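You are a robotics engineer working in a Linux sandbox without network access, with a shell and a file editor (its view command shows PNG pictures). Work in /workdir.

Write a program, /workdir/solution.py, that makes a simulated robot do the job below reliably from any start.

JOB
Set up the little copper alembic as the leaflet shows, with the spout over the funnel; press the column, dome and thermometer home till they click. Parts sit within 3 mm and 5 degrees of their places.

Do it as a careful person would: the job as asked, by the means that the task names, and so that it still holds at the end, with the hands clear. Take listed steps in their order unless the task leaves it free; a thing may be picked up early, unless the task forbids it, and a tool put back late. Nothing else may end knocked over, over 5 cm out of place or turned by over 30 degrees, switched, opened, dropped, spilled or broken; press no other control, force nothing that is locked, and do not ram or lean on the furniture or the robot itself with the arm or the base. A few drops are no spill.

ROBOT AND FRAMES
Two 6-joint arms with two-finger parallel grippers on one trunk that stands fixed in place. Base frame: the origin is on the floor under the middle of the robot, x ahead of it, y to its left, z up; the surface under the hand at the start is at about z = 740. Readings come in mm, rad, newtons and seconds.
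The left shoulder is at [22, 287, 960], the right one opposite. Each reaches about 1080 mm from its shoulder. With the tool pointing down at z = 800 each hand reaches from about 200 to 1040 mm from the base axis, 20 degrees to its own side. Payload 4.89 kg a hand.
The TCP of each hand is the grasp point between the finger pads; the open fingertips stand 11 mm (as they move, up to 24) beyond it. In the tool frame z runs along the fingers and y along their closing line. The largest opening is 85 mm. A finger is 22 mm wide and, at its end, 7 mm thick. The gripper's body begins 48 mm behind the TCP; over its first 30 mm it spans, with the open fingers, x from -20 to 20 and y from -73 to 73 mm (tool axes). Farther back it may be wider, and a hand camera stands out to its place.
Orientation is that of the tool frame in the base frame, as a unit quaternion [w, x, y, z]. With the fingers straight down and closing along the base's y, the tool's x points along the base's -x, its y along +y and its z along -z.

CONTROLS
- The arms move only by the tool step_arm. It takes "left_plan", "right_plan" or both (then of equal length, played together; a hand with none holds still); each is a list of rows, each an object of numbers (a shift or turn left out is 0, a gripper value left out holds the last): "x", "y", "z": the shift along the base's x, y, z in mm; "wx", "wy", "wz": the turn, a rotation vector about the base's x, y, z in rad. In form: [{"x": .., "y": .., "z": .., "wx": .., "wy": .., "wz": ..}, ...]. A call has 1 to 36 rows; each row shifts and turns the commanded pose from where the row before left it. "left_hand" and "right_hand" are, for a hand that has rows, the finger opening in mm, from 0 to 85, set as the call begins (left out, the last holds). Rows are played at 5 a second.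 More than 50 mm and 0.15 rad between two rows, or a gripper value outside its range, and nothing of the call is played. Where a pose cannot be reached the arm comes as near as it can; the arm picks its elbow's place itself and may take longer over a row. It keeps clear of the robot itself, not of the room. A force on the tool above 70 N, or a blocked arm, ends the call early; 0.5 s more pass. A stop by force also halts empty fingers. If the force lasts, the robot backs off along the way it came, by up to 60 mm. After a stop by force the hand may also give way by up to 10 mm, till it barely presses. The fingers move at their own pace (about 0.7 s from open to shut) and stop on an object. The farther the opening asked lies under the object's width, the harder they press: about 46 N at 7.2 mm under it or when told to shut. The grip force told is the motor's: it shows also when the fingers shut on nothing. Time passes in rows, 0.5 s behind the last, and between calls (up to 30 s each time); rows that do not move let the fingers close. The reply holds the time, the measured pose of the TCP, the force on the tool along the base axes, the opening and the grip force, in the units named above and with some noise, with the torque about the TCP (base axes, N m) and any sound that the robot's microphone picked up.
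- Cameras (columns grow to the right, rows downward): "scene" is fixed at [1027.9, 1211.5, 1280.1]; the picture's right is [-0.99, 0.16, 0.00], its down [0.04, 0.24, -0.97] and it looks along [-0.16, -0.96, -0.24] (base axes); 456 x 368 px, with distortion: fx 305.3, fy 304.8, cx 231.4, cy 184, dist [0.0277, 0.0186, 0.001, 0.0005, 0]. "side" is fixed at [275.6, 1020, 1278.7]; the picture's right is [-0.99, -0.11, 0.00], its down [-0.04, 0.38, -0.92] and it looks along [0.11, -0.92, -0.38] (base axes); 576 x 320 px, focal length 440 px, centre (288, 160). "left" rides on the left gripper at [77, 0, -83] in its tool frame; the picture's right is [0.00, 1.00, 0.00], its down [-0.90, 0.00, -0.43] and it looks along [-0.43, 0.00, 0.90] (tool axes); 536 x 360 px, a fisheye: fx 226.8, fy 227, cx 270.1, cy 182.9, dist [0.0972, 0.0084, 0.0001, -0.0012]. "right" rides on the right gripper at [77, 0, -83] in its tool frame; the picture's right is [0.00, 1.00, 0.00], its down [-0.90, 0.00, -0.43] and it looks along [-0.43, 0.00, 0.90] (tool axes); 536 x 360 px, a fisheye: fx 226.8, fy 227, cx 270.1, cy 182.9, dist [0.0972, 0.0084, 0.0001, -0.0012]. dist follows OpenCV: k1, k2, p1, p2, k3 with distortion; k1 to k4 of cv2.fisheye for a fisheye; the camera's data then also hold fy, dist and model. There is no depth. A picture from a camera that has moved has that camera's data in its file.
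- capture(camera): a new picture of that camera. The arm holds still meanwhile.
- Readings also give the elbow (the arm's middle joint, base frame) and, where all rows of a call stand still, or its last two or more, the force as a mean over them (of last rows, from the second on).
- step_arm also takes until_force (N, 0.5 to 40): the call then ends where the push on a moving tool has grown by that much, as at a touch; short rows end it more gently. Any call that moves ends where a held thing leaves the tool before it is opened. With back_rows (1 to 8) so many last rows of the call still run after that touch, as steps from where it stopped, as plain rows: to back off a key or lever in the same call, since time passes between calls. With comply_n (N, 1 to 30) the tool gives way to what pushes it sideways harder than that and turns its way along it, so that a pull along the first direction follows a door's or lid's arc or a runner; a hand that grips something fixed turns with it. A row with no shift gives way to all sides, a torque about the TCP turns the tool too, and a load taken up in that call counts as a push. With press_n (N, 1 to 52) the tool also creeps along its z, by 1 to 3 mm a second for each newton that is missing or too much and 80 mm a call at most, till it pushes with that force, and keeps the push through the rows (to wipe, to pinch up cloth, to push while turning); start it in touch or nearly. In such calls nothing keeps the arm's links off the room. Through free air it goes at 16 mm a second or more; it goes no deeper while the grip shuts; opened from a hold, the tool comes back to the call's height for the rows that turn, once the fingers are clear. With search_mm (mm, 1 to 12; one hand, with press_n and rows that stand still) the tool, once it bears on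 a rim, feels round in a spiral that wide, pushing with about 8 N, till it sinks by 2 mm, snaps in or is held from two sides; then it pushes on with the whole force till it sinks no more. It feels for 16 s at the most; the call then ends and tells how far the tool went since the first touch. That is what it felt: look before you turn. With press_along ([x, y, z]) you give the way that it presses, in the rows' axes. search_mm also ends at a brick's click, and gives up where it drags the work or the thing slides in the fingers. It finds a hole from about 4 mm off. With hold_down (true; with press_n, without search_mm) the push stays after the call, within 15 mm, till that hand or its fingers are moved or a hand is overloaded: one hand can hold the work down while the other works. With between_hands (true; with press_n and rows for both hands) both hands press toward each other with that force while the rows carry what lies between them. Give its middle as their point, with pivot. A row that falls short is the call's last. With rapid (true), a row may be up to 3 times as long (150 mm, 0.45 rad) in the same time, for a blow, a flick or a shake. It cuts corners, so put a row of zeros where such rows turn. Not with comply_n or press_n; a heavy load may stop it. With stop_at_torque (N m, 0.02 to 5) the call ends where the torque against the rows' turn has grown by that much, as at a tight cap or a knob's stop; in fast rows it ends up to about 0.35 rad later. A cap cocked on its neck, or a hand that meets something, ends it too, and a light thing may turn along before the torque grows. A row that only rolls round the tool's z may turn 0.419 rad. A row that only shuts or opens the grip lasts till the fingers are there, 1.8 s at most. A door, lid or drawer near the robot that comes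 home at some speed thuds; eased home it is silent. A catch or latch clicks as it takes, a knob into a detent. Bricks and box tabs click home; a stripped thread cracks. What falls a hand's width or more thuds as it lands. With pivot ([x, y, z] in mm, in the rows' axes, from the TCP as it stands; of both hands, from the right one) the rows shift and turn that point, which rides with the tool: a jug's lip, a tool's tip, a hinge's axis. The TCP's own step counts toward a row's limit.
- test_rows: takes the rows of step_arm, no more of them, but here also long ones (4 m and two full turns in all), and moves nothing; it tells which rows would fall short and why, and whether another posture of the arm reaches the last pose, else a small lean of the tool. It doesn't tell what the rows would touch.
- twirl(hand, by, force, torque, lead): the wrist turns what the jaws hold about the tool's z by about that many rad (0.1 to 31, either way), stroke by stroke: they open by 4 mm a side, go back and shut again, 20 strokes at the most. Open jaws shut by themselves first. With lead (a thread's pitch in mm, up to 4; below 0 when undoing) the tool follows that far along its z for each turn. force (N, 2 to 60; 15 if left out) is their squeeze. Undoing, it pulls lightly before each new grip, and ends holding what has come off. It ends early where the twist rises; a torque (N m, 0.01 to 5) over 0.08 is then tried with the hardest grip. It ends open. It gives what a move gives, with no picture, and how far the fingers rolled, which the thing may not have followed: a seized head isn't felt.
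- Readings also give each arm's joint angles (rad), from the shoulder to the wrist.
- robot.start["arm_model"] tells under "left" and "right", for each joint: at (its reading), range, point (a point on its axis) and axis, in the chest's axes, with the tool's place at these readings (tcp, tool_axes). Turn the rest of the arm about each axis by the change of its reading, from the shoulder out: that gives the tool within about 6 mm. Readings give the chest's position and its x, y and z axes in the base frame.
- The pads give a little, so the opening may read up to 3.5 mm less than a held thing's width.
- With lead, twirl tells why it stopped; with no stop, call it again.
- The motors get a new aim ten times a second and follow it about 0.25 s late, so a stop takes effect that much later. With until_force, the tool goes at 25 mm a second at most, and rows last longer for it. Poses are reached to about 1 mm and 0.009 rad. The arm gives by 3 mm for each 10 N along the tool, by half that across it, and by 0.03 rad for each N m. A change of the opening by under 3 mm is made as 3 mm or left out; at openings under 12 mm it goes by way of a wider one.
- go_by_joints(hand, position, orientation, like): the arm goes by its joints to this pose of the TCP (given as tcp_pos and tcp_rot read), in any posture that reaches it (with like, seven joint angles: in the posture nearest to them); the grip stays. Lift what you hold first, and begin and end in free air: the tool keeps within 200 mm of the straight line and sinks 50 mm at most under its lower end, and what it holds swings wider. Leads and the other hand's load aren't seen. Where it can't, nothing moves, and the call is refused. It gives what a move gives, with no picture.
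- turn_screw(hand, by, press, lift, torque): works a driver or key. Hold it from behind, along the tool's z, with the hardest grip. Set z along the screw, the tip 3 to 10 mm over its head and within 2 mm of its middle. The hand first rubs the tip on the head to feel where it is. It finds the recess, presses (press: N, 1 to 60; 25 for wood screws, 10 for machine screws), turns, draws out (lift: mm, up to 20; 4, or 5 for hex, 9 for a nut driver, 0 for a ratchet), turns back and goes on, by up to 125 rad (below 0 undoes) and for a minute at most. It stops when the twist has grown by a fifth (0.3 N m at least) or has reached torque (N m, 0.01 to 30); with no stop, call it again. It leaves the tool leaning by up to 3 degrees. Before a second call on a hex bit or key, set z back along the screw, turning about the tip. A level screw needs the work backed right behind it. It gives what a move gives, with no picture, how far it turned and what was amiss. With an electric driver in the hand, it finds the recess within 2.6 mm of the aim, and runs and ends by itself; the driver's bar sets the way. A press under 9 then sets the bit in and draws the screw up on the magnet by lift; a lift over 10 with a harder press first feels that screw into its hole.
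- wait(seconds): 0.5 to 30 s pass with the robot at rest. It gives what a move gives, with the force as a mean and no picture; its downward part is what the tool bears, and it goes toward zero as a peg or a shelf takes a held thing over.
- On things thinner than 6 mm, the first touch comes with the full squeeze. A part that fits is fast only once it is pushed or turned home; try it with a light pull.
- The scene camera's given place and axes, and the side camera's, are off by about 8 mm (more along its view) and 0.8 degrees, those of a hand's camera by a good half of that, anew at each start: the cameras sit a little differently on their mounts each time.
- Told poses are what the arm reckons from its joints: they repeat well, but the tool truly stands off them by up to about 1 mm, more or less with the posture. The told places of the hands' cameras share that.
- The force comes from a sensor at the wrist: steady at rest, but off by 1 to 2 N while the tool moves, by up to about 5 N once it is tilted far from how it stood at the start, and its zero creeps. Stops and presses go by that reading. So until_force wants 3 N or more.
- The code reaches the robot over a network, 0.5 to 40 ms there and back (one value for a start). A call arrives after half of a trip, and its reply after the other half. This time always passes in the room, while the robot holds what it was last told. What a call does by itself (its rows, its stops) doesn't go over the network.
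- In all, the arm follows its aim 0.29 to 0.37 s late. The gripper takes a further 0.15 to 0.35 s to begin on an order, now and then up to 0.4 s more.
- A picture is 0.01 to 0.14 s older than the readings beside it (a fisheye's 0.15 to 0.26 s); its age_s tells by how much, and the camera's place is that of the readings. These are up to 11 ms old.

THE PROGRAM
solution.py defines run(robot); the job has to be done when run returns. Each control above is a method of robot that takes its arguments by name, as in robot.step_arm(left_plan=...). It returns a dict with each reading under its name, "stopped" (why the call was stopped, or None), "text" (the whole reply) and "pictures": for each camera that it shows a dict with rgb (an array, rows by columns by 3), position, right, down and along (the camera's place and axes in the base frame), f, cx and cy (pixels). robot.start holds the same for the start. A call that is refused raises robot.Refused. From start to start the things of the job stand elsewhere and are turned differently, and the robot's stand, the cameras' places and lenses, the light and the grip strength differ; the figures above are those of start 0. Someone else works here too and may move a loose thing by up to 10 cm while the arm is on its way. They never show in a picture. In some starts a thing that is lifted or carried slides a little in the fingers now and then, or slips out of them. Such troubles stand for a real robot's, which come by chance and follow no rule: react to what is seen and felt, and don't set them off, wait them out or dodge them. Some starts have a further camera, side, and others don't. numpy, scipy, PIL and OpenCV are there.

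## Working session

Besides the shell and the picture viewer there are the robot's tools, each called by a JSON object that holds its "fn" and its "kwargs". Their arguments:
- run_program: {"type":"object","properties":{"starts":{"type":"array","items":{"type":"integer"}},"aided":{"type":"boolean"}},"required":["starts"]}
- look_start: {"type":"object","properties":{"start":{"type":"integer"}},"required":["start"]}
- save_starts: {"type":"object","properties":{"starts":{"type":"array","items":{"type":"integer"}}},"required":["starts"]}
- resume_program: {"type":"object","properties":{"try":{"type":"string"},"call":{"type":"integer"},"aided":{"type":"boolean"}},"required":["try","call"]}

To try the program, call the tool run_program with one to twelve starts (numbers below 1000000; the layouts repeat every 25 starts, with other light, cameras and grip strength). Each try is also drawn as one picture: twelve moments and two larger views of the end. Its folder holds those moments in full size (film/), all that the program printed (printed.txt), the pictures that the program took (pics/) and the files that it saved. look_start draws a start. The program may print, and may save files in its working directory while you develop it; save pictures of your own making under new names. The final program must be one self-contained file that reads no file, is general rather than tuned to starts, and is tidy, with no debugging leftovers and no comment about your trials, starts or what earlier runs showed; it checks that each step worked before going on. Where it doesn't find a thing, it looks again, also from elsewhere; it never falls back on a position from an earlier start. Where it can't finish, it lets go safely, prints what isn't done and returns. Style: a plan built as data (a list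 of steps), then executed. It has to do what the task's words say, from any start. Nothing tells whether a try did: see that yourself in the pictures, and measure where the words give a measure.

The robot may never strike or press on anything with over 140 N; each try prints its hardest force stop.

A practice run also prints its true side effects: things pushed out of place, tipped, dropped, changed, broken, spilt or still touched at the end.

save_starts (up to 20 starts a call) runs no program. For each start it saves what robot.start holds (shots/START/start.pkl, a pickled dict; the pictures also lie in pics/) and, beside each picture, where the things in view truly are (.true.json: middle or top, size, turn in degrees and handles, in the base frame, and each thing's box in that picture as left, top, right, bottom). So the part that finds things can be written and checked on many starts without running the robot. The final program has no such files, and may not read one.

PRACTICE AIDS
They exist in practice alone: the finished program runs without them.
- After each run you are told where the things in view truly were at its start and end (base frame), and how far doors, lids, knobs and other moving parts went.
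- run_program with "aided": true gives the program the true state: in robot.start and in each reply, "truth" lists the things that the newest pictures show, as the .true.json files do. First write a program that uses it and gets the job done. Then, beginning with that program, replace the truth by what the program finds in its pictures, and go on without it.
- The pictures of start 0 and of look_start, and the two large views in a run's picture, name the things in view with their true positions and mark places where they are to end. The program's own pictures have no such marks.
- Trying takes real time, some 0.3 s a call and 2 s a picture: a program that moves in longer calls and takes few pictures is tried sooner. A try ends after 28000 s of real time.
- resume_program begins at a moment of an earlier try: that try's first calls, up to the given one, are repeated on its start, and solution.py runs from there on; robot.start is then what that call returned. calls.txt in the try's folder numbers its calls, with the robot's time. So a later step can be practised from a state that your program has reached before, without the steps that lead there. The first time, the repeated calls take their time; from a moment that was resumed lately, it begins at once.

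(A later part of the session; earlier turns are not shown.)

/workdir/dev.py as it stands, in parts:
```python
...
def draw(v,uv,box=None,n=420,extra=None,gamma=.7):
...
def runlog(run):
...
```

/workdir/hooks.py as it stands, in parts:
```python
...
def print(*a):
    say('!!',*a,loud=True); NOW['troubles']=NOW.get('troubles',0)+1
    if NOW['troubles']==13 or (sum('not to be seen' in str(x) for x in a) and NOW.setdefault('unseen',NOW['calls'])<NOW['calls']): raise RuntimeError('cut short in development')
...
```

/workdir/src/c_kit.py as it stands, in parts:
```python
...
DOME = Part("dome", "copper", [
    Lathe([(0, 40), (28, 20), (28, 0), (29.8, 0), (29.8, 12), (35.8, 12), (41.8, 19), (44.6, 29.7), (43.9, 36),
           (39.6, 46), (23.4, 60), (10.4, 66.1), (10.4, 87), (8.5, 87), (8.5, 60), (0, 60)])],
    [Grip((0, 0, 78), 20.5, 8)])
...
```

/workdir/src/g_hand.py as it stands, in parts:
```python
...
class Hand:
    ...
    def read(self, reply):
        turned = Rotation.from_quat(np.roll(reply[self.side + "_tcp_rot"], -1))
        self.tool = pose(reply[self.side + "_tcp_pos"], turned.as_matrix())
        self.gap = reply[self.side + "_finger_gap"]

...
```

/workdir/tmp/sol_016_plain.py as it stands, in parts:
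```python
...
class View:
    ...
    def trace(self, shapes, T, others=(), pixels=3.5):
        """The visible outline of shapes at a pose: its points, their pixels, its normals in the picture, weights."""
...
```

```bash
cd /workdir; awk -F'[[ ]' '$2>=480' runs/019_start303/log.txt | cut -c1-230 | head -90
```

```text
[480 1407s cpu235]   load 1 None gap 12.0
[482 1418s cpu236] dropping at [-152.8   -0.1  122.6] tilt 0.8 hd -90.1
[483 1420s cpu236] !! While setting the swan neck: test drop of swan neck
[499 1467s cpu258]  search swan neck [-170.2   37.6  -15. ] tilt 90.4 hd -65.1 55 [55, 55, 55, 51] ([381.0, 14.0, 758.0], 92)
[508 1520s cpu260]  measure cooler [ 30.8 -85.  100.2] tilt 0.3 hd -180.0 [67, 56, 68] like 66 ([535.0, -35.0, 914.0], 0)
[516 1546s cpu262]  measure dome [ 15.5  69.6 173.4] tilt 0.1 hd -0.2 [68, 70, 69] like 70 ([541.0, 120.0, 988.0], 0)
[521 1591s cpu292]  measure swan neck [-171.1   35.9   -8.8] tilt 90.3 hd -63.3 [38, 24] like 32 ([381.0, 14.0, 758.0], 92)
[521 1591s cpu293]  carry swan neck left grip 5 55.7 lean 2.0 0.0
[523 1596s cpu293]   gone? swan neck False [ 21.6 410.9]
[523 1596s cpu294]  measure swan neck [-170.9   37.7  -12.9] tilt 92.0 hd -64.0 [54, 42, 48] like 49 ([381.0, 14.0, 758.0], 92)
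[526 1602s cpu294]   gone? swan neck False [ 29.8 359.4]
[527 1604s cpu294]   forget swan neck
[531 1621s cpu299]  fetched swan neck for [-187.6  285.   -13.6] tilt 90.0 hd -0.0
[531 1621s cpu299]   load 0 None gap 12.0
[531 1621s cpu299] !! While setting the swan neck: it is not clear how the swan neck sits in the fingers
[532 1621s cpu299]    TRUTH moved swan neck [416.0, 326.0, 813.0] [416.0, 326.0, 843.0] 90
[533 1623s cpu301]    TRUTH moved swan neck [416.0, 326.0, 843.0] [334.0, 182.0, 875.0] 91
[534 1628s cpu301]    TRUTH moved swan neck [334.0, 182.0, 875.0] [382.0, 14.0, 813.0] 92
[534 1632s cpu302]   load 0 None gap 12.0
[534 1632s cpu302] !! While getting clear: it is not clear how the swan neck sits in the fingers
[535 1632s cpu302]    TRUTH moved swan neck [382.0, 14.0, 813.0] [381.0, 13.0, 784.0] 92
[536 1638s cpu302]    TRUTH moved swan neck [381.0, 13.0, 784.0] [382.0, 13.0, 758.0] 92
[536 1645s cpu302]   touch True [-170.3   38.2  -11.7] tilt 92.0 hd -64.2 [-1.2, -0.5, -0.8]
[550 1689s cpu305]  search swan neck [-169.5   37.1  -16.2] tilt 89.7 hd -64.6 61 [56, 56, 4, 4] ([382.0, 13.0, 758.0], 92)
[557 1710s cpu307]  measure cooler [ 30.9 -84.8 100. ] tilt 0.2 hd 179.9 [54, 66, 67] like 66 ([535.0, -35.0, 914.0], 0)
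[563 1728s cpu308]  measure dome [ 15.6  69.6 173.3] tilt 0.1 hd 0.4 [66, 68, 63] like 67 ([541.0, 120.0, 988.0], 0)
[568 1763s cpu331]  measure swan neck [-168.8   37.6  -12.7] tilt 89.7 hd -65.0 [51, 48] like 50 ([382.0, 13.0, 758.0], 92)
[568 1763s cpu331]  carry swan neck left grip 5 54.5 lean 0.0 0.0
[570 1767s cpu331]   gone? swan neck False [ 41.2 428.4]
[570 1767s cpu332]  measure swan neck [-168.4   38.1  -11.7] tilt 87.8 hd -65.3 [43, 37, 39] like 40 ([382.0, 13.0, 758.0], 92)
[573 1774s cpu332]   gone? swan neck False [ 41.4 361.6]
[574 1776s cpu332]   forget swan neck
[577 1790s cpu336]  fetched swan neck for [-187.6  285.   -13.6] tilt 90.0 hd -0.0
[577 1790s cpu337]   load 0 None gap 12.0
[577 1790s cpu337] !! While setting the swan neck: it is not clear how the swan neck sits in the fingers
[578 1790s cpu337]    TRUTH moved swan neck [416.0, 329.0, 810.0] [416.0, 329.0, 840.0] 96
[579 1793s cpu338]    TRUTH moved swan neck [416.0, 329.0, 840.0] [335.0, 185.0, 872.0] 95
[580 1798s cpu338]    TRUTH moved swan neck [335.0, 185.0, 872.0] [384.0, 13.0, 812.0] 94
[580 1801s cpu338]   load 0 None gap 12.0
[580 1801s cpu338] !! While getting clear: it is not clear how the swan neck sits in the fingers
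[581 1801s cpu338]    TRUTH moved swan neck [384.0, 13.0, 812.0] [384.0, 13.0, 782.0] 95
[582 1808s cpu339]    TRUTH moved swan neck [384.0, 13.0, 782.0] [383.0, 13.0, 773.0] 94
[582 1811s cpu339]   touch True [-168.1   37.7    4.1] tilt 88.1 hd -65.1 [-2.0, 0.7, -2.4]
[583 1811s cpu339]    TRUTH moved swan neck [383.0, 13.0, 773.0] [382.0, 12.0, 758.0] 92
[596 1854s cpu342]  search swan neck [-168.5   35.7  -17. ] tilt 89.3 hd -65.2 60 [57, 55, 4, 4] ([382.0, 12.0, 758.0], 92)
[603 1876s cpu343]  measure cooler [ 30.5 -85.  100.4] tilt 0.1 hd 179.9 [62, 67, 68] like 68 ([535.0, -35.0, 914.0], 0)
[609 1893s cpu345]  measure dome [ 15.7  69.6 173.4] tilt 0.1 hd 0.8 [63, 68, 64] like 66 ([541.0, 120.0, 988.0], 0)
[614 1928s cpu367]  measure swan neck [-168.4   36.2  -12.5] tilt 90.8 hd -65.7 [53, 49] like 51 ([382.0, 12.0, 758.0], 92)
[614 1928s cpu368]  carry swan neck left grip 5 54.8 lean 1.0 0.0
[616 1932s cpu368]   gone? swan neck False [ 49.3 435.4]
[616 1932s cpu369]  measure swan neck [-167.7   36.8  -11.5] tilt 87.6 hd -66.2 [46, 39, 40] like 42 ([382.0, 12.0, 758.0], 92)
[619 1939s cpu369]   gone? swan neck False [ 36.8 376.8]
[620 1942s cpu369]   forget swan neck
[623 1957s cpu374]  fetched swan neck for [-187.6  285.   -13.6] tilt 90.0 hd -0.0
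[623 1957s cpu374]   load 0 None gap 12.0
[623 1957s cpu374] !! While setting the swan neck: it is not clear how the swan neck sits in the fingers
[624 1957s cpu374]    TRUTH moved swan neck [416.0, 329.0, 810.0] [416.0, 328.0, 839.0] 96
[625 1959s cpu377]    TRUTH moved swan neck [416.0, 328.0, 839.0] [336.0, 184.0, 871.0] 95
[626 1965s cpu377]    TRUTH moved swan neck [336.0, 184.0, 871.0] [384.0, 12.0, 811.0] 94
[626 1968s cpu377]   load 0 None gap 12.0
[626 1968s cpu377] !! While getting clear: it is not clear how the swan neck sits in the fingers
[627 1968s cpu377]    TRUTH moved swan neck [384.0, 12.0, 811.0] [384.0, 12.0, 781.0] 95
[628 1975s cpu377]    TRUTH moved swan neck [384.0, 12.0, 781.0] [384.0, 12.0, 759.0] 94
[628 1981s cpu377]   touch True [-167.8   36.3  -10. ] tilt 87.9 hd -66.4 [-1.4, -0.1, -2.2]
[642 2025s cpu397]  search swan neck [-165.2   36.4  -15.7] tilt 90.6 hd -66.5 59 [56, 54, 54, 54] ([384.0, 12.0, 758.0], 92)
[649 2063s cpu400]  measure cooler [ 31.2 -84.7 100.1] tilt 0.3 hd 179.9 [57, 65, 69] like 66 ([535.0, -35.0, 914.0], 0)
[655 2082s cpu401]  measure dome [ 15.7  69.6 173.3] tilt 0.1 hd 1.4 [63, 69, 65] like 67 ([541.0, 120.0, 988.0], 0)
[660 2119s cpu426]  measure swan neck [-165.    36.9  -13.6] tilt 89.9 hd -66.8 [51, 50] like 51 ([384.0, 12.0, 758.0], 92)
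[660 2119s cpu426]  carry swan neck left grip 5 54.3 lean 0.0 0.0
[662 2123s cpu426]   gone? swan neck False [ 47.2 434.4]
[662 2123s cpu427]  measure swan neck [-164.7   37.3  -12.3] tilt 87.6 hd -67.0 [44, 40, 42] like 42 ([384.0, 12.0, 758.0], 92)
[665 2130s cpu428]   gone? swan neck False [ 36.2 385. ]
[666 2132s cpu428]   forget swan neck
[667 2134s cpu428]    robot: ['stopped in row 8 (left hand): the held thing left the tool; the commanded pose is now the measured one'] at [398.2, -65.9, 821.5] gap 0.0 of 12 rows /do:swan neck/set_aside:swan neck/fetch:swan neck/
[667 2134s cpu428] !! While setting the swan neck: the swan neck slipped out of the fingers
[681 2177s cpu432]  search swan neck [-165.3   34.8  -12.3] tilt 91.4 hd -66.8 61 [56, 28, 5, 4] ([383.0, 10.0, 758.0], 92)
[688 2200s cpu434]  measure cooler [ 30.9 -84.9 100. ] tilt 0.2 hd 179.8 [52, 65, 67] like 65 ([535.0, -35.0, 914.0], 0)
[694 2217s cpu435]  measure dome [ 15.5  69.5 173.1] tilt 0.1 hd 2.1 [62, 69, 64] like 67 ([541.0, 120.0, 988.0], 0)
[699 2251s cpu456]  measure swan neck [-164.9   35.8  -11.2] tilt 89.8 hd -67.1 [45, 43] like 44 ([383.0, 10.0, 758.0], 92)
[699 2251s cpu457]  carry swan neck left grip 5 54.7 lean 1.0 0.0
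[701 2256s cpu458]   gone? swan neck False [ 41.1 437.9]
[701 2256s cpu458]  measure swan neck [-164.5   36.   -11.1] tilt 88.0 hd -67.3 [42, 42, 38] like 42 ([383.0, 10.0, 758.0], 92)
[704 2262s cpu458]   gone? swan neck False [ 39.6 375.6]
[705 2264s cpu458]   forget swan neck
[708 2279s cpu463]  fetched swan neck for [-187.6  285.   -13.6] tilt 90.0 hd -0.0
[708 2279s cpu463]   load 0 None gap 12.0
[708 2279s cpu463] !! While setting the swan neck: it is not clear how the swan neck sits in the fingers
[709 2279s cpu463]    TRUTH moved swan neck [416.0, 329.0, 812.0] [416.0, 328.0, 842.0] 94
[710 2282s cpu466]    TRUTH moved swan neck [416.0, 328.0, 842.0] [336.0, 184.0, 873.0] 94
[711 2287s cpu466]    TRUTH moved swan neck [336.0, 184.0, 873.0] [385.0, 11.0, 813.0] 92
```

```bash
cd /workdir; cat tmp/calls.py; python tmp/calls.py 019_start311 360 396 | cut -c1-220; cat dev.py
```

```text
import sys,pickle,glob,numpy as np
L=pickle.load(open(glob.glob(f'/workdir/runs/{sys.argv[1]}*/log.pkl')[0],'rb'))
for c in L['calls']:
    if int(sys.argv[2])<=c['n']<=int(sys.argv[3]):
        print(c['n'],c['tag'].split('/')[-1],c['rows'],{k:v for k,v in c['ask'].items() if k!='press_along'},c['tcp_pos'],'gap',c['finger_gap'],'F',c['wrist_force'],'M',c['wrist_torque'],(c['stopped'] or '')[:50])
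361 inspect:dome 10 {'left_hand': 85.0} [532.6, 82.8, 1008.9] gap 85.2 F [2.1, -0.7, 1.6] M [0.01, 0.35, 0.11] 
362 inspect:dome 10 {'left_hand': 85.0} [496.8, 160.2, 884.6] gap 85.2 F [1.1, 0.7, 1.5] M [-0.2, 0.16, 0.03] 
364 inspect:dome 20 {'left_hand': 85.0} [504.4, 159.4, 881.0] gap 85.2 F [0.6, 0.8, 1.6] M [-0.22, 0.11, 0.0] 
365 inspect:dome 20 {'left_hand': 85.0} [514.1, 156.2, 882.4] gap 85.2 F [0.0, 0.2, 1.1] M [-0.12, 0.01, -0.02] 
367 fetch:dome 21 {'left_hand': 44.5} [503.4, 207.1, 850.1] gap 45.6 F [-0.2, -2.1, 4.8] M [-0.07, -0.14, -0.02] 
368 fetch:dome 21 {'left_hand': 44.5} [478.1, 243.4, 846.3] gap 45.2 F [0.0, -0.6, -0.1] M [0.1, 0.0, 0.03] 
369 fetch:dome 15 {'left_hand': 44.5} [449.4, 255.7, 835.0] gap 45.2 F [1.4, -0.7, -1.2] M [0.06, 0.08, -0.03] 
371 get_clear 5 {} [445.1, 258.7, 841.9] gap 45.2 F [0.9, 0.5, -1.0] M [-0.08, 0.06, -0.08] 
372 get_clear 16 {} [445.0, 258.8, 934.2] gap 45.2 F [1.2, -1.0, -0.4] M [0.13, 0.12, -0.01] 
373 find_missing 7 {'left_hand': 85.0} [468.9, 232.6, 989.9] gap 85.2 F [-0.1, 0.7, -0.6] M [-0.09, -0.02, -0.03] 
375 find_missing 20 {'left_hand': 85.0} [441.1, 236.4, 976.7] gap 85.2 F [0.3, 0.5, 0.1] M [-0.04, 0.05, -0.02] 
376 find_missing 20 {'left_hand': 85.0} [408.3, 239.9, 964.9] gap 85.2 F [1.3, -0.1, 0.1] M [0.05, 0.18, -0.02] 
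378 find_missing 23 {'left_hand': 85.0} [523.9, 306.2, 964.1] gap 85.2 F [-1.7, -0.2, -1.2] M [-0.07, -0.21, 0.16] 
380 find_missing 23 {'left_hand': 85.0} [480.7, 218.3, 932.1] gap 85.2 F [-0.2, 0.7, 0.5] M [-0.11, -0.03, 0.02] 
381 find_missing 23 {'left_hand': 85.0} [452.5, 113.6, 964.1] gap 85.2 F [2.2, 0.9, 1.1] M [-0.18, 0.34, 0.06] 
383 find_missing 21 {'left_hand': 85.0} [584.6, 135.4, 963.9] gap 85.2 F [-0.9, 1.0, 0.7] M [-0.23, -0.14, -0.01] 
385 inspect:dome 7 {'left_hand': 85.0} [538.3, 188.1, 884.4] gap 85.2 F [-0.4, 0.5, 1.3] M [-0.15, -0.11, 0.0] 
387 inspect:dome 12 {'left_hand': 85.0} [541.1, 192.4, 942.5] gap 85.2 F [-0.4, 1.3, 0.1] M [-0.23, -0.04, 0.03] 
388 inspect:dome 29 {'left_hand': 85.0} [551.7, 201.3, 882.1] gap 85.2 F [-0.3, 0.7, 0.8] M [-0.14, -0.07, 0.04] 
390 fetch:dome 9 {'left_hand': 44.5} [524.1, 211.2, 865.2] gap 45.2 F [0.1, -0.4, 0.5] M [0.08, 0.03, 0.01] 
391 fetch:dome 9 {'left_hand': 44.5} [427.3, 228.6, 838.0] gap 46.0 F [-2.5, 0.6, 11.6] M [-0.13, 0.28, -0.11] 
393 get_clear 13 {} [420.3, 230.4, 847.4] gap 45.2 F [1.2, -0.1, 0.4] M [0.05, 0.19, -0.02] stopped in row 4 (left hand): the held thing left 
394 find_missing 9 {'left_hand': 85.0} [401.6, 217.6, 964.0] gap 85.2 F [2.5, 0.2, -0.2] M [0.0, 0.31, -0.05] 
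396 find_missing 20 {'left_hand': 85.0} [434.0, 222.0, 973.4] gap 85.2 F [0.9, 0.0, 0.9] M [0.01, 0.18, -0.01] 
import sys,time; sys.path.insert(0,'/workdir')
from tools import *
import tools
for f in sorted(glob.glob('/workdir/src/*.py')): exec(compile(open(f).read(),f,'exec'))
np.set_printoptions(precision=2,suppress=True,linewidth=170)
class FakeHand:
    def __init__(s,side,start):
        s.side=side; s.mount=np.eye(4); s.set(start); p=start['pictures'][side]; s.lever=camera_axes(p).T@(p['position']-s.tool[:3,3]); s.gain=np.ones(3)
    def set(s,r): s.tool=pose(r[s.side+'_tcp_pos'],qmat(r[s.side+'_tcp_rot'])); s.gap=r[s.side+'_finger_gap']
def oldviews(run,n):
    st=load(n); H={h:FakeHand(h,st) for h in('left','right')}; V=[]
    for p in shots(run):
        h=H[p['cam']]; h.set(p['read']); v=View(p,h); v.tag=p['tag']; v.pic=p
        v.tools={k:pose(p['read'][k+'_tcp_pos'],qmat(p['read'][k+'_tcp_rot'])) for k in H}; v.gaps={k:p['read'][k+'_finger_gap'] for k in H}; V.append(v)
    o,R=board(n); slab=pose(o+R@[55,0,0]+[0,0,772],R)
    slab,q=calibrate(slab,[v for v in V if v.tag=='cal'],list(H.values()))
    return V,slab,q
def draw(v,uv,box=None,n=420,extra=None,gamma=.7):
    if box is None:
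        c=(uv.min(0)+uv.max(0))/2; r=(uv.max(0)-uv.min(0)).max()/2*1.15+4
    else: c,r=np.array(box[:2]),box[2]
    s=n/(2*r); M=np.array([[s,0,n/2-s*c[0]],[0,s,n/2-s*c[1]]])
    im=cv2.warpAffine(v.rgb,M,(n,n),flags=cv2.INTER_CUBIC); im=(255*np.clip(im/255,0,1)**gamma).astype(np.uint8)
    for U,col in((uv,(0,255,0)),(extra,(255,0,255))):
        if U is not None:
            for q in U@M[:,:2].T+M[:,2]: cv2.circle(im,(int(q[0]*8),int(q[1]*8)),7,col,-1,cv2.LINE_AA,3)
    return im
def over(part,T,v,n=300,others=()):
    uv=v.trace(part.shapes,T,others)[1]; a=v.project(apply(T,part.hull)); c=(a.min(0)+a.max(0))/2
    return draw(v,uv,(*c,(a.max(0)-a.min(0)).max()*.58+4),n)
def aspic(v): return dict(v.pic,position=v.eye,right=v.pose[:3,0],down=v.pose[:3,1],along=v.pose[:3,2])
def planeview(v,o,a,w,h,s,gamma=.7):
    "vertical plane through o (bottom middle) along a"
    o=np.array(o,float); im=warp(aspic(v),o+[0,0,h/2-10],a,[0,0,-1.],w,h,s); im=(255*(im/255.)**gamma).astype(np.uint8)
    for x in range(-int(w/2)//10*10+10,int(w/2),10):
        for z in range(0,h-10,10): cv2.circle(im,(int((x+w/2)*s),int((h-10-z)*s)),1,(0,255,255) if x%50 and z%50 else (255,0,0),-1)
    return im
import copy
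PARTS={s.part.name:s.part for s in PLAN}
NAMES={'spirit burner':'burner','iron trivet':'trivet','still pot':'pot','herb sieve':'sieve','still column':'column','onion dome':'dome','little flask':'flask','cooler stand':'stand','little funnel':'funnel','coil cooler':'cooler','swan neck':'swan neck','still thermometer':'thermometer'}
class H0: pass
def runlog(run):
    L=pickle.load(open(glob.glob(f'/workdir/runs/{run}*/log.pkl')[0],'rb')); H={}
    for s,d in L['hands'].items(): H[s]=H0(); H[s].__dict__.update(d,side=s)
    V=[]
    for e in L['views']:
        h=H[e['side']]; h.tool=e['tool']; h.gap=e['gap']; v=View(e['pic'],h); v.__dict__.update(tag=e['tag'],pic=e['pic'],e=e); V.append(v)
    L['H']=H
    for h in H.values(): h.grey=board_grey([v for v in V if v.hand is h and v.tag.startswith('/survey')],L['slab'])
    return V,L
def moved(v,T):
    w=copy.copy(v); w.told=T@v.told; w.fingers=(v.fingers[0],T@v.fingers[1]); return w
def inhand(V,name):
    "side views and own views in the frame of the holder, tool turned to z up"
    own=[v for v in V if v.tag==name+' own'][0]; h=own.hand.side
    W=[moved(v,DOWN@inv(v.tools[h])) for v in V if v.tag in(name,name+' own')]
    for w in W: w.fingers=(finger_blocks(w.gaps[h]),DOWN) if w.hand.side==h else (w.fingers[0]+[b.at(inv(w.fingers[1])@DOWN) for b in finger_blocks(w.gaps[h])],w.fingers[1])
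    return W
def truth_pose(part,t):
    c=np.array(t['centre'],float); h=np.ptp(part.skin[:,2])
    if part is NECK: return pose(c)@turn(UP,t['yaw'])@pose((-78.5,0,6.5))
    if part is COOLER: return pose(c)@turn(UP,t['yaw']-90)@pose((-20.5,0,-42.5))
    return pose(c-[0,0,h/2])
def refposes(run):
    import os
    f=f'/workdir/tmp/ref_{run}.pkl'
    if os.path.exists(f): return pickle.load(open(f,'rb'))
    V,L=runlog(run); V=[v for v in V if v.tag=='/survey']; P={}
    tr={**truth(int(run.split('start')[1])%25)}
    for n,k in NAMES.items():
        part=PARTS[k]; t=tr[n]; T=truth_pose(part,t); c=np.array(t['centre'],float)
        if t['tilt']>2:
            C=[fit(part.shapes,pose(c)@turn(np.array([np.cos(a),np.sin(a),0]),t['tilt'])@pose(-c)@T,V,(),(4,3,2,1.4,1)) for a in np.arange(12)*np.pi/6]
            T=max(C,key=lambda U:support(part.shapes,U,V)[0])
        P[k]=T
    for k in P: P[k]=fit(PARTS[k].shapes,P[k],V,[(PARTS[j].shapes,P[j]) for j in P if j!=k])
    pickle.dump(P,open(f,'wb')); return P
SURVEYS=['010_start%d'%n for n in (26,27,28,30,32,34,35,37,38,44,49)]
```

```bash
cd /workdir; cat > tmp/d1.py <<'E'
exec(open('/workdir/dev.py').read())
V,L=runlog('019_start311')
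W=[v for v in V if 340<=v.e['call']<=397]
ims=[]
for v in W:
    t=[t for t in v.e['truth'] or [] if t['name']=='onion dome']
    print(v.e['call'],v.tag.split('/')[-1],t and (t[0]['centre'],t[0]['tilt'],t[0]['yaw']))
for v in W:
    if v.e['call'] in (363,366,370,386,389,392):
        T=v.e['places'].get('dome'); uv=v.trace(DOME.shapes,T)[1] if T is not None else np.zeros((0,2))
        ims.append(draw(v,uv,(270,183,180),330))
import os
cv2.imwrite('tmp/a.png',np.vstack([np.hstack(ims[:3]),np.hstack(ims[3:6])])[...,::-1])
E
rm -f tmp/a.png; python tmp/d1.py
```

```text
342 find_missing ([505.0, 202.0, 783.0], 124, 49.0)
344 find_missing ([505.0, 202.0, 783.0], 124, 49.0)
347 inspect:column ([505.0, 202.0, 783.0], 124, 49.0)
349 inspect:column ([505.0, 202.0, 783.0], 124, 49.0)
352 inspect:column ([505.0, 202.0, 783.0], 124, 49.0)
355 inspect:column ([505.0, 202.0, 783.0], 124, 49.0)
358 inspect:column ([505.0, 202.0, 783.0], 124, 49.0)
360 inspect:column ([505.0, 202.0, 783.0], 124, 49.0)
363 inspect:dome ([505.0, 202.0, 783.0], 124, 49.0)
366 inspect:dome ([505.0, 202.0, 783.0], 124, 49.0)
370 fetch:dome ([506.0, 216.0, 783.0], 124, 61.0)
374 find_missing ([506.0, 216.0, 783.0], 124, 61.0)
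377 find_missing ([506.0, 216.0, 783.0], 124, 61.0)
379 find_missing ([506.0, 216.0, 783.0], 124, 61.0)
382 find_missing ([506.0, 216.0, 783.0], 124, 61.0)
384 find_missing ([506.0, 216.0, 783.0], 124, 61.0)
386 inspect:dome ([506.0, 216.0, 783.0], 124, 61.0)
389 inspect:dome ([506.0, 216.0, 783.0], 124, 61.0)
392 fetch:dome ([472.0, 221.0, 794.0], 179, 46.0)
395 find_missing ([471.0, 221.0, 793.0], 180, 47.0)
```

View /workdir/tmp/a.png

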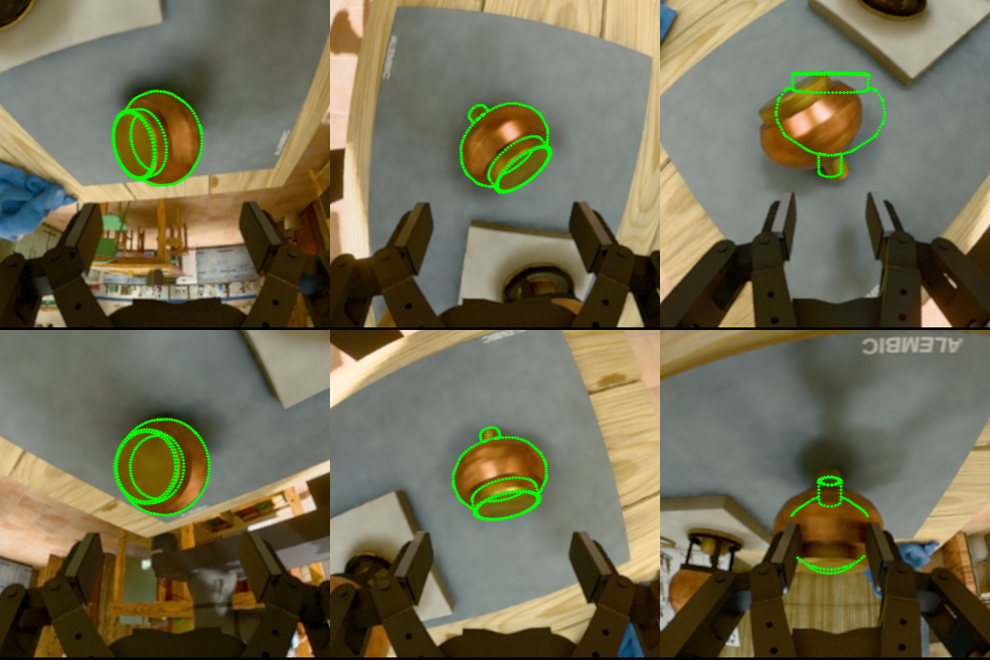

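```bash
cd /workdir; cat tmp/errs.py; for r in 019_start303 019_start307 019_start308 019_start309 019_start311 019_start313; do echo $r; grep -E "measure (pot|sieve|column|dome|trivet|swan neck|thermometer) \[ ?1[0-9]\." runs/$r/log.txt | sed -E 's/cpu[0-9]+//; s/ like.*\(\[/ ([/; s/\[[0-9, ]+\] \(/(/' | cut -c1-130; done
```

```text
"errs.py RUNGLOB: true end errors (slab frame) of aided runs"
import sys; sys.path.insert(0,'/workdir')
from dev import *
NOM={'spirit burner':(15,70),'iron trivet':(15,70),'still pot':(15,70),'herb sieve':(15,70),'still column':(15,70),'onion dome':(15,70),'little flask':(-40,-85),'cooler stand':(30,-85),'little funnel':(-40,-85),'coil cooler':(9.5,-85),'swan neck':(22.5,-8),'still thermometer':(15,70)}
print(' '*16,' '.join(f'{NAMES[n][:7]:>7}' for n in NOM))
for f in sorted(glob.glob(f'/workdir/runs/{sys.argv[1]}*/log.pkl')):
    L=pickle.load(open(f,'rb')); n=int(f.split('start')[1].split('/')[0])%25; o,R=board(n); slab=pose(o+R@[55,0,0]+[0,0,772],R)
    row=[]
    for k,xy in NOM.items():
        t=L['truth'].get(k)
        d=apply(inv(slab),t['centre'])[:2]-xy if t else [99,99]
        row.append(f'{d[0]:+3.0f},{d[1]:+2.0f} ' if norm(np.array(d))<9 else '   -   ')
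    print(f.split('/')[-2].ljust(16),' '.join(row),(inv(slab)@L['slab'])[:3,3].round(1))
019_start303
[125 408s ]  measure trivet [14.7 70.3  0.2] tilt 0.1 hd 0.8 ([540.0, 120.0, 803.0], 0)
[153 486s ]  measure pot [15.9 69.9 54.9] tilt 0.2 hd -0.5 ([541.0, 120.0, 872.0], 0)
[186 575s ]  measure sieve [ 14.9  69.2 124. ] tilt 0.2 hd 0.1 ([540.0, 120.0, 914.0], 0)
[221 681s ]  measure sieve [ 14.9  69.5 123.3] tilt 0.3 hd -0.6 ([540.0, 120.0, 914.0], 0)
[255 773s ]  measure column [ 15.   69.9 133. ] tilt 0.2 hd -0.3 ([540.0, 120.0, 931.0], 0)
[291 864s ]  measure dome [ 15.6  69.8 173.2] tilt 0.0 hd -0.3 ([541.0, 120.0, 988.0], 0)
[367 1093s ]  measure dome [ 15.5  69.8 173.6] tilt 0.2 hd -0.5 ([541.0, 120.0, 988.0], 0)
[516 1546s ]  measure dome [ 15.5  69.6 173.4] tilt 0.1 hd -0.2 ([541.0, 120.0, 988.0], 0)
[563 1728s ]  measure dome [ 15.6  69.6 173.3] tilt 0.1 hd 0.4 ([541.0, 120.0, 988.0], 0)
[609 1893s ]  measure dome [ 15.7  69.6 173.4] tilt 0.1 hd 0.8 ([541.0, 120.0, 988.0], 0)
[655 2082s ]  measure dome [ 15.7  69.6 173.3] tilt 0.1 hd 1.4 ([541.0, 120.0, 988.0], 0)
[694 2217s ]  measure dome [ 15.5  69.5 173.1] tilt 0.1 hd 2.1 ([541.0, 120.0, 988.0], 0)
019_start307
[100 326s ]  measure trivet [14.2 70.3  0.2] tilt 0.2 hd 0.1 ([489.0, 120.0, 803.0], 0)
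[104 345s ]  measure pot [ 13.2 422.3 -25.5] tilt 9.4 hd 60.5 ([488.0, 480.0, 791.0], 10)
[106 352s ]  measure pot [ 13.5 422.3 -25.5] tilt 9.4 hd 61.3 ([488.0, 480.0, 791.0], 10)
[128 422s ]  measure pot [14.9 70.4 54.9] tilt 0.1 hd -0.5 ([490.0, 120.0, 872.0], 0)
[159 502s ]  measure sieve [ 16.2  68.9 123.7] tilt 0.0 hd 0.0 ([491.0, 119.0, 914.0], 0)
[165 519s ]  measure sieve [ 16.7  69.1 123.7] tilt 0.5 hd 0.1 ([491.0, 119.0, 914.0], 0)
[167 522s ]  measure sieve [ 16.8  69.3 123.7] tilt 0.9 hd 0.1 ([491.0, 119.0, 914.0], 0)
[190 580s ]  measure sieve [ 15.8  69.5 123.6] tilt 0.2 hd 0.1 ([490.0, 119.0, 914.0], 0)
[228 699s ]  measure sieve [ 15.6  68.9 123.4] tilt 0.1 hd -0.8 ([490.0, 119.0, 914.0], 0)
[261 792s ]  measure column [ 15.2  70.  132.9] tilt 0.2 hd -0.2 ([490.0, 120.0, 931.0], 0)
[299 903s ]  measure column [ 15.2  70.  132.9] tilt 0.1 hd 0.3 ([490.0, 120.0, 931.0], 0)
[335 998s ]  measure dome [ 15.2  70.  173. ] tilt 0.1 hd 0.0 ([490.0, 120.0, 988.0], 0)
[517 1582s ]  measure dome [ 15.   69.8 173.2] tilt 0.1 hd -0.2 ([490.0, 120.0, 988.0], 0)
[526 1615s ]  measure dome [ 15.2  69.8 172.9] tilt 0.2 hd -0.2 ([490.0, 120.0, 988.0], 0)
[575 1831s ]  measure swan neck [ 14.4  69.7 245.4] tilt 0.0 hd -84.0 ([497.0, 43.0, 1010.0], 0)
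[607 1911s ]  measure thermometer [ 14.7  69.2 292.1] tilt 0.1 hd 0.0 ([489.0, 120.0, 1078.0], 0)
019_start308
[97 307s ]  measure trivet [15.  70.8  0.1] tilt 0.1 hd 0.2 ([490.0, -29.0, 803.0], 0)
[125 387s ]  measure pot [15.5 69.8 55. ] tilt 0.1 hd 0.1 ([491.0, -30.0, 872.0], 0)
[133 416s ]  measure pot [15.8 69.8 54.9] tilt 0.1 hd 0.2 ([491.0, -30.0, 872.0], 0)
[164 502s ]  measure sieve [ 15.5  70.2 123.8] tilt 0.1 hd -0.0 ([491.0, -29.0, 914.0], 0)
[204 633s ]  measure sieve [ 15.2  70.4 123.9] tilt 0.2 hd -0.9 ([491.0, -29.0, 914.0], 0)
[213 672s ]  measure pot [15.7 70.1 54.9] tilt 0.1 hd 0.2 ([491.0, -30.0, 872.0], 0)
[248 766s ]  measure column [ 16.1  70.  132.3] tilt 0.2 hd 0.4 ([491.0, -30.0, 931.0], 0)
[257 799s ]  measure column [ 16.   69.6 132.8] tilt 0.2 hd 0.3 ([491.0, -30.0, 931.0], 0)
[290 891s ]  measure dome [ 14.9  69.6 173.2] tilt 0.1 hd 0.3 ([491.0, -29.0, 988.0], 0)
[446 1350s ]  measure dome [ 15.   70.5 173.4] tilt 0.2 hd -0.2 ([491.0, -29.0, 988.0], 0)
[520 1572s ]  measure dome [ 15.1  70.4 173.1] tilt 0.3 hd -0.2 ([491.0, -29.0, 988.0], 0)
[562 1742s ]  measure swan neck [ 14.7  69.7 246.3] tilt 0.3 hd -85.2 ([497.0, -107.0, 1010.0], 0)
[594 1825s ]  measure thermometer [ 14.1  69.2 292.3] tilt 0.0 hd 0.1 ([490.0, -30.0, 1079.0], 1)
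019_start309
[138 469s ]  measure trivet [15.  70.2  0.3] tilt 0.1 hd 0.6 ([740.0, 120.0, 803.0], 0)
[167 557s ]  measure pot [14.7 69.8 54.9] tilt 0.2 hd -0.3 ([740.0, 120.0, 872.0], 0)
[216 719s ]  measure pot [14.5 69.8 55.1] tilt 0.0 hd -0.6 ([740.0, 120.0, 872.0], 0)
[287 933s ]  measure sieve [ 15.3  69.9 123.3] tilt 0.2 hd -0.1 ([740.0, 120.0, 914.0], 0)
[320 1022s ]  measure column [ 15.3  69.6 132.6] tilt 0.2 hd 0.4 ([740.0, 120.0, 931.0], 0)
[353 1109s ]  measure dome [ 15.4  69.5 173.4] tilt 0.2 hd -0.1 ([740.0, 120.0, 988.0], 0)
[551 1709s ]  measure dome [ 15.2  69.8 173.7] tilt 0.1 hd 0.2 ([740.0, 120.0, 988.0], 0)
[559 1742s ]  measure dome [ 14.8  69.5 173.4] tilt 0.2 hd -0.1 ([740.0, 120.0, 988.0], 0)
[610 1961s ]  measure swan neck [ 15.8  70.7 243.9] tilt 0.1 hd -85.0 ([748.0, 44.0, 1010.0], 0)
[619 1995s ]  measure swan neck [ 15.8  71.6 245.7] tilt 0.3 hd -84.8 ([748.0, 44.0, 1010.0], 0)
[659 2121s ]  measure swan neck [ 16.2  71.8 245.9] tilt 0.5 hd -84.9 ([748.0, 44.0, 1010.0], 0)
[689 2196s ]  measure thermometer [ 16.5  71.3 291.7] tilt 0.1 hd -0.0 ([741.0, 122.0, 1079.0], 1)
019_start311
[177 592s ]  measure trivet [14.8 70.7  0.1] tilt 0.1 hd 0.2 ([589.0, 20.0, 803.0], 0)
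[205 673s ]  measure pot [15.7 70.  54.6] tilt 0.1 hd 0.2 ([590.0, 20.0, 872.0], 0)
[236 762s ]  measure sieve [ 15.5  69.5 123.7] tilt 0.1 hd 0.0 ([590.0, 20.0, 914.0], 0)
[245 804s ]  measure pot [14.9 69.9 55.1] tilt 0.1 hd 0.7 ([590.0, 20.0, 872.0], 0)
[280 912s ]  measure sieve [ 15.4  69.7 123.6] tilt 0.3 hd -0.0 ([590.0, 20.0, 914.0], 0)
[312 1010s ]  measure column [ 15.1  70.  133. ] tilt 0.0 hd 0.1 ([591.0, 20.0, 931.0], 0)
[352 1136s ]  measure column [ 16.4  69.1 132.9] tilt 0.2 hd -0.3 ([592.0, 19.0, 931.0], 0)
[360 1165s ]  measure column [ 17.6  69.  132.7] tilt 0.3 hd -0.7 ([592.0, 19.0, 931.0], 0)
019_start313
[123 407s ]  measure trivet [14.6 70.8  0.3] tilt 0.1 hd 0.2 ([539.0, 21.0, 803.0], 0)
[152 487s ]  measure pot [15.6 69.8 55.1] tilt 0.0 hd -0.0 ([540.0, 20.0, 872.0], 0)
[160 519s ]  measure pot [15.3 69.4 55.2] tilt 0.1 hd -0.0 ([540.0, 20.0, 872.0], 0)
[190 599s ]  measure sieve [ 16.   68.8 123.9] tilt 0.0 hd 0.0 ([541.0, 19.0, 914.0], 0)
[201 644s ]  measure pot [15.5 69.7 55.4] tilt 0.1 hd 0.1 ([540.0, 20.0, 872.0], 0)
[205 655s ]  measure sieve [ 16.4  68.5 124. ] tilt 0.9 hd 0.1 ([541.0, 19.0, 914.0], 0)
[207 658s ]  measure sieve [ 16.4  68.7 123.8] tilt 0.9 hd -0.4 ([541.0, 19.0, 914.0], 0)
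[230 716s ]  measure sieve [ 14.9  70.1 123.4] tilt 0.2 hd 0.1 ([539.0, 20.0, 914.0], 0)
[239 755s ]  measure pot [15.  69.3 55.4] tilt 0.2 hd -0.5 ([540.0, 20.0, 872.0], 0)
[272 848s ]  measure column [ 15.3  70.  133.3] tilt 0.0 hd -0.1 ([540.0, 20.0, 931.0], 0)
[280 880s ]  measure column [ 15.7  70.  132.9] tilt 0.2 hd -0.5 ([540.0, 20.0, 931.0], 0)
[317 996s ]  measure column [ 15.7  70.  133.1] tilt 0.2 hd -1.0 ([540.0, 20.0, 931.0], 0)
[325 1027s ]  measure column [ 15.5  69.8 133. ] tilt 0.1 hd -2.1 ([540.0, 20.0, 931.0], 0)
[359 1122s ]  measure dome [ 15.7  69.6 173.4] tilt 0.0 hd 0.5 ([541.0, 20.0, 988.0], 0)
[470 1441s ]  measure dome [ 15.8  69.5 173.2] tilt 0.0 hd 0.7 ([541.0, 20.0, 988.0], 0)
[544 1663s ]  measure dome [ 15.8  69.8 173.5] tilt 0.2 hd 0.5 ([541.0, 20.0, 988.0], 0)
[589 1827s ]  measure dome [ 15.6  69.8 173.6] tilt 0.2 hd -0.5 ([541.0, 20.0, 988.0], 0)
[597 1859s ]  measure dome [ 15.7  69.5 173.2] tilt 0.2 hd -0.6 ([541.0, 20.0, 988.0], 0)
[641 1989s ]  measure dome [ 15.5  69.7 173.5] tilt 0.1 hd -0.9 ([541.0, 20.0, 988.0], 0)
[686 2182s ]  measure dome [ 15.6  69.9 173.3] tilt 0.1 hd -1.8 ([541.0, 20.0, 988.0], 0)
[735 2398s ]  measure swan neck [ 15.1  69.9 246. ] tilt 0.3 hd -84.5 ([547.0, -57.0, 1010.0], 0)
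[769 2494s ]  measure thermometer [ 15.5  70.1 292.1] tilt 0.1 hd 0.1 ([540.0, 20.0, 1078.0], 0)
```

```bash
cd /workdir; awk -F'[[ ]' '$2>=545 && $2<=760' runs/019_start313/log.txt | grep -v "TRUTH\|measure cooler\|measure dome\|forget" | cut -c1-200 | head -70
```

```text
[548 1676s cpu230]  measure swan neck [-170.2    0.2   54.6] tilt 0.3 hd -89.8 [63, 64] like 64 ([355.0, -128.0, 819.0], 0)
[548 1676s cpu231]  carry swan neck left grip 0 9.8 lean 0.0 0.0
[550 1681s cpu231]   gone? swan neck False [ 67.1 470.4]
[550 1681s cpu232]  measure swan neck [-169.6    0.3   55. ] tilt 0.2 hd -90.0 [65, 65, 70] like 67 ([355.0, -128.0, 819.0], 0)
[553 1688s cpu232]   gone? swan neck False [ 67.2 686.9]
[555 1690s cpu232]   load 1 [ 0.4  0.   0.2 -0.1 -0.   0. ] gap 11.5
[556 1693s cpu232]    robot: ['stopped in row 10 (left hand): the held thing left the tool; the commanded pose is now the measured one'] at [355.3, -99.3, 937.2] gap 0.0 of 12 rows /do:swan neck/fetch
[556 1693s cpu232] !! While setting the swan neck: the swan neck slipped out of the fingers
[573 1750s cpu253]  search swan neck [-160.8   70.2   22.1] tilt 10.4 hd -92.1 66 [66, 42, 40, 39] ([361.0, -57.0, 802.0], 11)
[589 1827s cpu257]  carry swan neck right grip 0 13.5 lean 5.0 15.0
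[602 1873s cpu260]  measure swan neck [-160.7   70.6   23.4] tilt 11.0 hd -92.2 [66, 70] like 68 ([361.0, -57.0, 802.0], 11)
[602 1873s cpu260]  carry swan neck right grip 0 12.6 lean 4.0 15.0
[604 1878s cpu260]   gone? swan neck False [ 67.4 566.8]
[604 1878s cpu261]  measure swan neck [-160.8   70.6   23.3] tilt 11.1 hd -92.2 [66, 70, 66] like 68 ([361.0, -57.0, 802.0], 11)
[607 1884s cpu261]   gone? swan neck False [ 63.6 707.9]
[609 1887s cpu261]   load 1 [0.5 0.  1.6 0.  0.4 0.2] gap 12.0
[611 1893s cpu262] dropping at [-106.6   84.2  143.7] tilt 8.7 hd -90.2
[612 1895s cpu262]    robot: ['heard: thud'] at [419.3, -10.2, 981.0] gap 36.1 of 4 rows /do:swan neck/fetch:swan neck/fetch:swan neck
[612 1895s cpu262] !! While setting the swan neck: test drop of swan neck
[626 1926s cpu280]  search swan neck [-117.9  119.2    5.4] tilt 88.1 hd -63.7 60 [60, 58, 58, 58] ([435.0, -3.0, 778.0], 90)
[647 2041s cpu313]  measure swan neck [-117.6  119.7    6.4] tilt 89.9 hd -63.5 [61, 58] like 60 ([435.0, -3.0, 778.0], 90)
[647 2041s cpu313]  carry swan neck left grip 6 50.6 lean 15.0 15.0
[649 2047s cpu313]   gone? swan neck False [ 60.5 885.1]
[649 2047s cpu314]  measure swan neck [-117.8  119.7    6.9] tilt 89.9 hd -63.4 [62, 58, 61] like 61 ([435.0, -3.0, 778.0], 90)
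[652 2054s cpu314]   gone? swan neck False [ 61.5 995.6]
[655 2061s cpu315]    robot: ['heard: thud', 'stopped in row 6 (left hand): the held thing left the tool; the commanded pose is now the measured one'] at [336.4, 102.1, 883.1] gap 3.1 of 10 rows /do:s
[655 2061s cpu315] !! While setting the swan neck: the swan neck slipped out of the fingers
[670 2111s cpu336]  search swan neck [-156.8  145.1  -17.4] tilt 74.9 hd -66.1 61 [61, 61, 61, 61] ([393.0, 22.0, 763.0], 74)
[686 2182s cpu341]  carry swan neck right grip 2 55.8 lean 7.0 75.0
[692 2199s cpu342]  measure swan neck [-157.   145.5  -17.1] tilt 74.1 hd -65.7 [57, 49] like 54 ([393.0, 22.0, 763.0], 74)
[692 2199s cpu343]  carry swan neck right grip 2 50.0 lean 26.0 60.0
[694 2204s cpu343]   gone? swan neck False [ 52.5 530.6]
[694 2204s cpu344]  measure swan neck [-156.8  145.5  -17.1] tilt 73.7 hd -65.8 [58, 50, 51] like 54 ([393.0, 22.0, 763.0], 74)
[697 2211s cpu344]   gone? swan neck False [ 52.6 153.1]
[701 2225s cpu346]  fetched swan neck for [ 15.  70. 245.] tilt 0.0 hd -84.5
[710 2260s cpu392]   load 3 [-2.2 -0.8 -0.3 -0.3  0.7  0.1] gap 12.0
[715 2302s cpu392]   touch True [ 15.6  69.8 247.7] tilt 0.1 hd -84.8 [-1.9, -1.1, 0.3]
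[716 2304s cpu392]   press 7 [ 15.2  69.8 247.5] tilt 0.4 hd -84.8 [-1.7, -1.3, 5.3] 12.0
[725 2339s cpu439]   load 3 [ 1.1 -0.6  0.5  0.4  0.7 -0.5] gap 12.0
[735 2398s cpu440]  measure swan neck [ 15.1  69.9 246. ] tilt 0.3 hd -84.5 [58, 64, 58] like 61 ([547.0, -57.0, 1010.0], 0)
[735 2398s cpu441]  carry thermometer right grip 0 3.3 lean 1.0 0.0
[740 2414s cpu442]  measure thermometer [-162.8 -201.1  -21.6] tilt 0.8 hd -0.2 [74, 68] like 73 ([362.0, -251.0, 764.0], 0)
[740 2414s cpu442]  carry thermometer right grip 0 3.3 lean 1.0 0.0
[743 2426s cpu442]   gone? thermometer False [ 54.1 143.2]
[743 2426s cpu443]  measure thermometer [-162.8 -201.   -21.6] tilt 0.5 hd -0.7 [74, 69, 55] like 68 ([362.0, -251.0, 764.0], 0)
[746 2433s cpu443]   gone? thermometer False [ 68.9 204.1]
[748 2435s cpu443]   load 1 [-0.   0.   0.1  0.   0.5 -0. ] gap 31.6
[751 2446s cpu444]  fetched thermometer for [ 15.4  69.8 292. ] tilt 0.0 hd 0.0
[752 2446s cpu444]   load 1 [-0.2  0.   0.   0.   0.  -0. ] gap 31.6
[756 2456s cpu444]   touch True [ 15.9  69.9 302.7] tilt 0.2 hd 74.9 [-0.5, 1.5, 1.4]
[757 2459s cpu444]   press 14 [ 15.7  70.1 297.9] tilt 0.3 hd 74.9 [-0.5, 1.4, 13.2] 31.6
[758 2461s cpu444]   press 18 [ 15.7  70.1 297. ] tilt 0.4 hd 74.9 [-0.6, 1.4, 16.9] 31.6
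[759 2463s cpu444]   press 23 [ 15.5  70.4 296.4] tilt 0.5 hd 74.9 [-1.3, 0.9, 22.4] 31.6
[760 2466s cpu444]    robot: ['heard: snap'] at [539.6, 20.2, 1103.8] gap 31.6 of 8 rows /do:thermometer/press
[760 2466s cpu444]   press 28 [ 15.5  70.3 292.2] tilt 0.4 hd 74.9 [-1.7, 0.0, 27.2] 31.6
```

```bash
cd /workdir; for r in runs/01[2-9]_*; do [ -f $r/log.txt ] && grep -hE "measure swan neck \[ ?1[0-9]\." $r/log.txt | sed -E 's/.*neck \[([^]]*)\].*hd ([-0-9.]+).*/(\1 \2)/' | tr -s ' ' | tr '\n' ' ' | sed "s|^|${r#runs/} |; s|$|\n|"; done; python tmp/errs.py '01[789]'
```

```text
012_start59 ( 14.8 69.9 246.7 -84.3) 
012_start62 ( 14.7 70.1 246.6 -83.9) 
012_start73 ( 15.6 70.2 246.1 -84.8) ( 14.7 70.3 245.4 -84.5) 
012_start74 ( 15.3 70.2 246.3 -84.7) ( 14.9 70.6 246.2 -84.5) 
012_start75 ( 15.6 70.8 245.5 -84.9) ( 15.7 70.5 245.9 -85.2) 
014_start127 ( 14.8 69.4 246. -84.3) ( 15.3 70.3 245.8 -84.1) ( 15.6 70.2 245.7 -84.3) 
014_start130 ( 15.5 69.1 244.4 -83.4) ( 15.3 70.5 244.8 -83.6) 
014_start137 ( 15. 70.2 246.4 -84.2) ( 15.3 70.5 246.2 -84.4) 
015_start129 ( 14.8 69.6 244.9 -84.5) ( 14.2 70. 245.4 -84.5) ( 13.9 70. 244.9 -84.3) 
015_start139 ( 15.2 69.8 246.5 -84.1) ( 15.1 69.5 246.3 -84.1) 
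017_start235 ( 15.2 69.9 246.3 -84.2) ( 14.3 69.8 245.6 -84.4) 
017_start240 ( 15.7 70.3 245.6 -84.7) ( 14.6 68.6 245.9 -84.3) 
017_start243 ( 15.2 70.3 246.4 -84.5) ( 14.4 70. 246. -84.3) 
017_start246 ( 15.7 70.9 244.6 -85.2) 
018_start256 ( 14.4 71.1 247. -84.1) 
018_start266 ( 15.2 69.2 245.8 -84.4) ( 15.1 70. 245.9 -84.4) 
018_start267 ( 15.7 69.9 246.6 -84.9) ( 15.6 69.8 245.9 -84.8) 
018_start269 ( 14.7 69.4 245.9 -84.4) ( 14.9 69.3 245.9 -84.3) 
018_start270 ( 15.4 70.3 246. -84.4) 
018_start272 ( 15. 70.1 245.6 -84.3) ( 14.8 70.5 245.8 -84.4) 
019_start307 ( 14.4 69.7 245.4 -84.0) 
019_start308 ( 14.7 69.7 246.3 -85.2) 
019_start309 ( 15.8 70.7 243.9 -85.0) ( 15.8 71.6 245.7 -84.8) ( 16.2 71.8 245.9 -84.9) 
019_start313 ( 15.1 69.9 246. -84.5) 
                  burner  trivet     pot   sieve  column    dome   flask   stand  funnel  cooler swan ne thermom
017_start235      +0,-1   +0,+0   +0,-1   -1,-2   +0,-1   +0,-1   +0,+1   +0,+0   +0,+1   +0,+0   -0,+0   +0,+0  [-0.3  0.  -1.7]
017_start240      +0,-1   +1,-1   +0,-1   +0,-1   +0,-1   +0,-1   +0,+0   +0,+0   +0,+1   -0,-1   -0,+0   -1,-1  [-0.1 -0.3  0.1]
017_start243      +0,+0   -1,+0   +0,+0   +1,+0   +0,+0   +0,+0   +0,+0   +0,+0   +1,+0   +0,+1   -0,+1   +0,+0  [-0.2 -0.1  0. ]
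017_start246      +0,-1   +1,+0   +0,+0   -1,+1   +0,+0   +0,+0   +0,+0   +0,+0   +1,+0   +0,+0   +0,+0   +1,+0  [-0.  -0.5  0.4]
018_start256      +0,+1   +0,+1   +0,+1   +0,+0   +0,+1   +0,+1   +1,+0   +0,+1   +1,+1   +0,+1   -0,+1   +0,+0  [0.2 0.4 0.4]
018_start266      +0,+0   +0,-1   +1,+0   +1,+0   +1,+0   +1,+0   +1,+0   +0,+0   +1,+1   +0,+0   +0,+1   +1,+0  [ 0.1  0.1 -0.5]
018_start267      +0,+0   +1,+1   +0,+0   -1,+0   +0,+0   +0,+0   +0,+0   +0,+0   +0,+1   -0,+0   +0,+1   +1,+0  [-0.2 -0.  -0.7]
018_start269      +0,+0   +0,+0   +0,+0   +2,+0   +0,+0   +0,+0   +0,+1   +0,+0   +0,+0   +0,+0   -0,+1   +0,+0  [-0.  0.  1.]
018_start270      +0,-1   +1,+0   +0,-1   +1,+0   +0,-1   +0,-1   +0,+0   +0,+0   +1,+0   +0,+0   +0,+1   +0,+0  [-0.4 -0.3 -0.4]
018_start272      +0,+0   +1,+1   +0,+0   +0,+0   +0,+0   +0,+0   +1,+0   +0,+1   +1,+0   +0,+0   +0,+1   +0,+1  [ 0.4  0.1 -0. ]
019_start303      +1,+0   +0,+0   +1,+0   +0,+0   +1,+0   +1,+0   +0,+0   +0,+0   +0,+0   +0,+0     -       -    [-0.  -0.3 -0.1]
019_start307      +0,+0   +0,+0   +0,+0   +1,-1   +0,+0   +0,+0   +1,+0   +0,+1   +0,+0   +0,+1   -0,+0   -1,+0  [ 0.   0.2 -0.2]
019_start308      +0,+0   +0,+1   +0,+1   +1,+2   +0,+1   +0,+1   +0,+1   +0,-1   +0,+1   -0,+0   -0,+0   +0,+0  [ 0.  -0.2 -0.4]
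019_start309      +0,+0   +0,+0   +1,+0   +2,+1   +1,+0   +1,+0   +1,+0   +0,+0   +0,+0   -0,+0   +0,+2   +1,+2  [ 0.1  0.3 -0.1]
019_start311      +0,+0   +1,+0   +2,-1   +1,-1   +2,-1     -       -       -       -       -       -       -    [-0.2  0.3 -1. ]
019_start313      +0,+0   +0,+1   +1,+0   +0,+0   +1,+0   +1,+0   +0,+1   +0,+0   +0,+1   -0,+0   -0,+1   +0,+0  [-0.4  0.3 -0.7]
```

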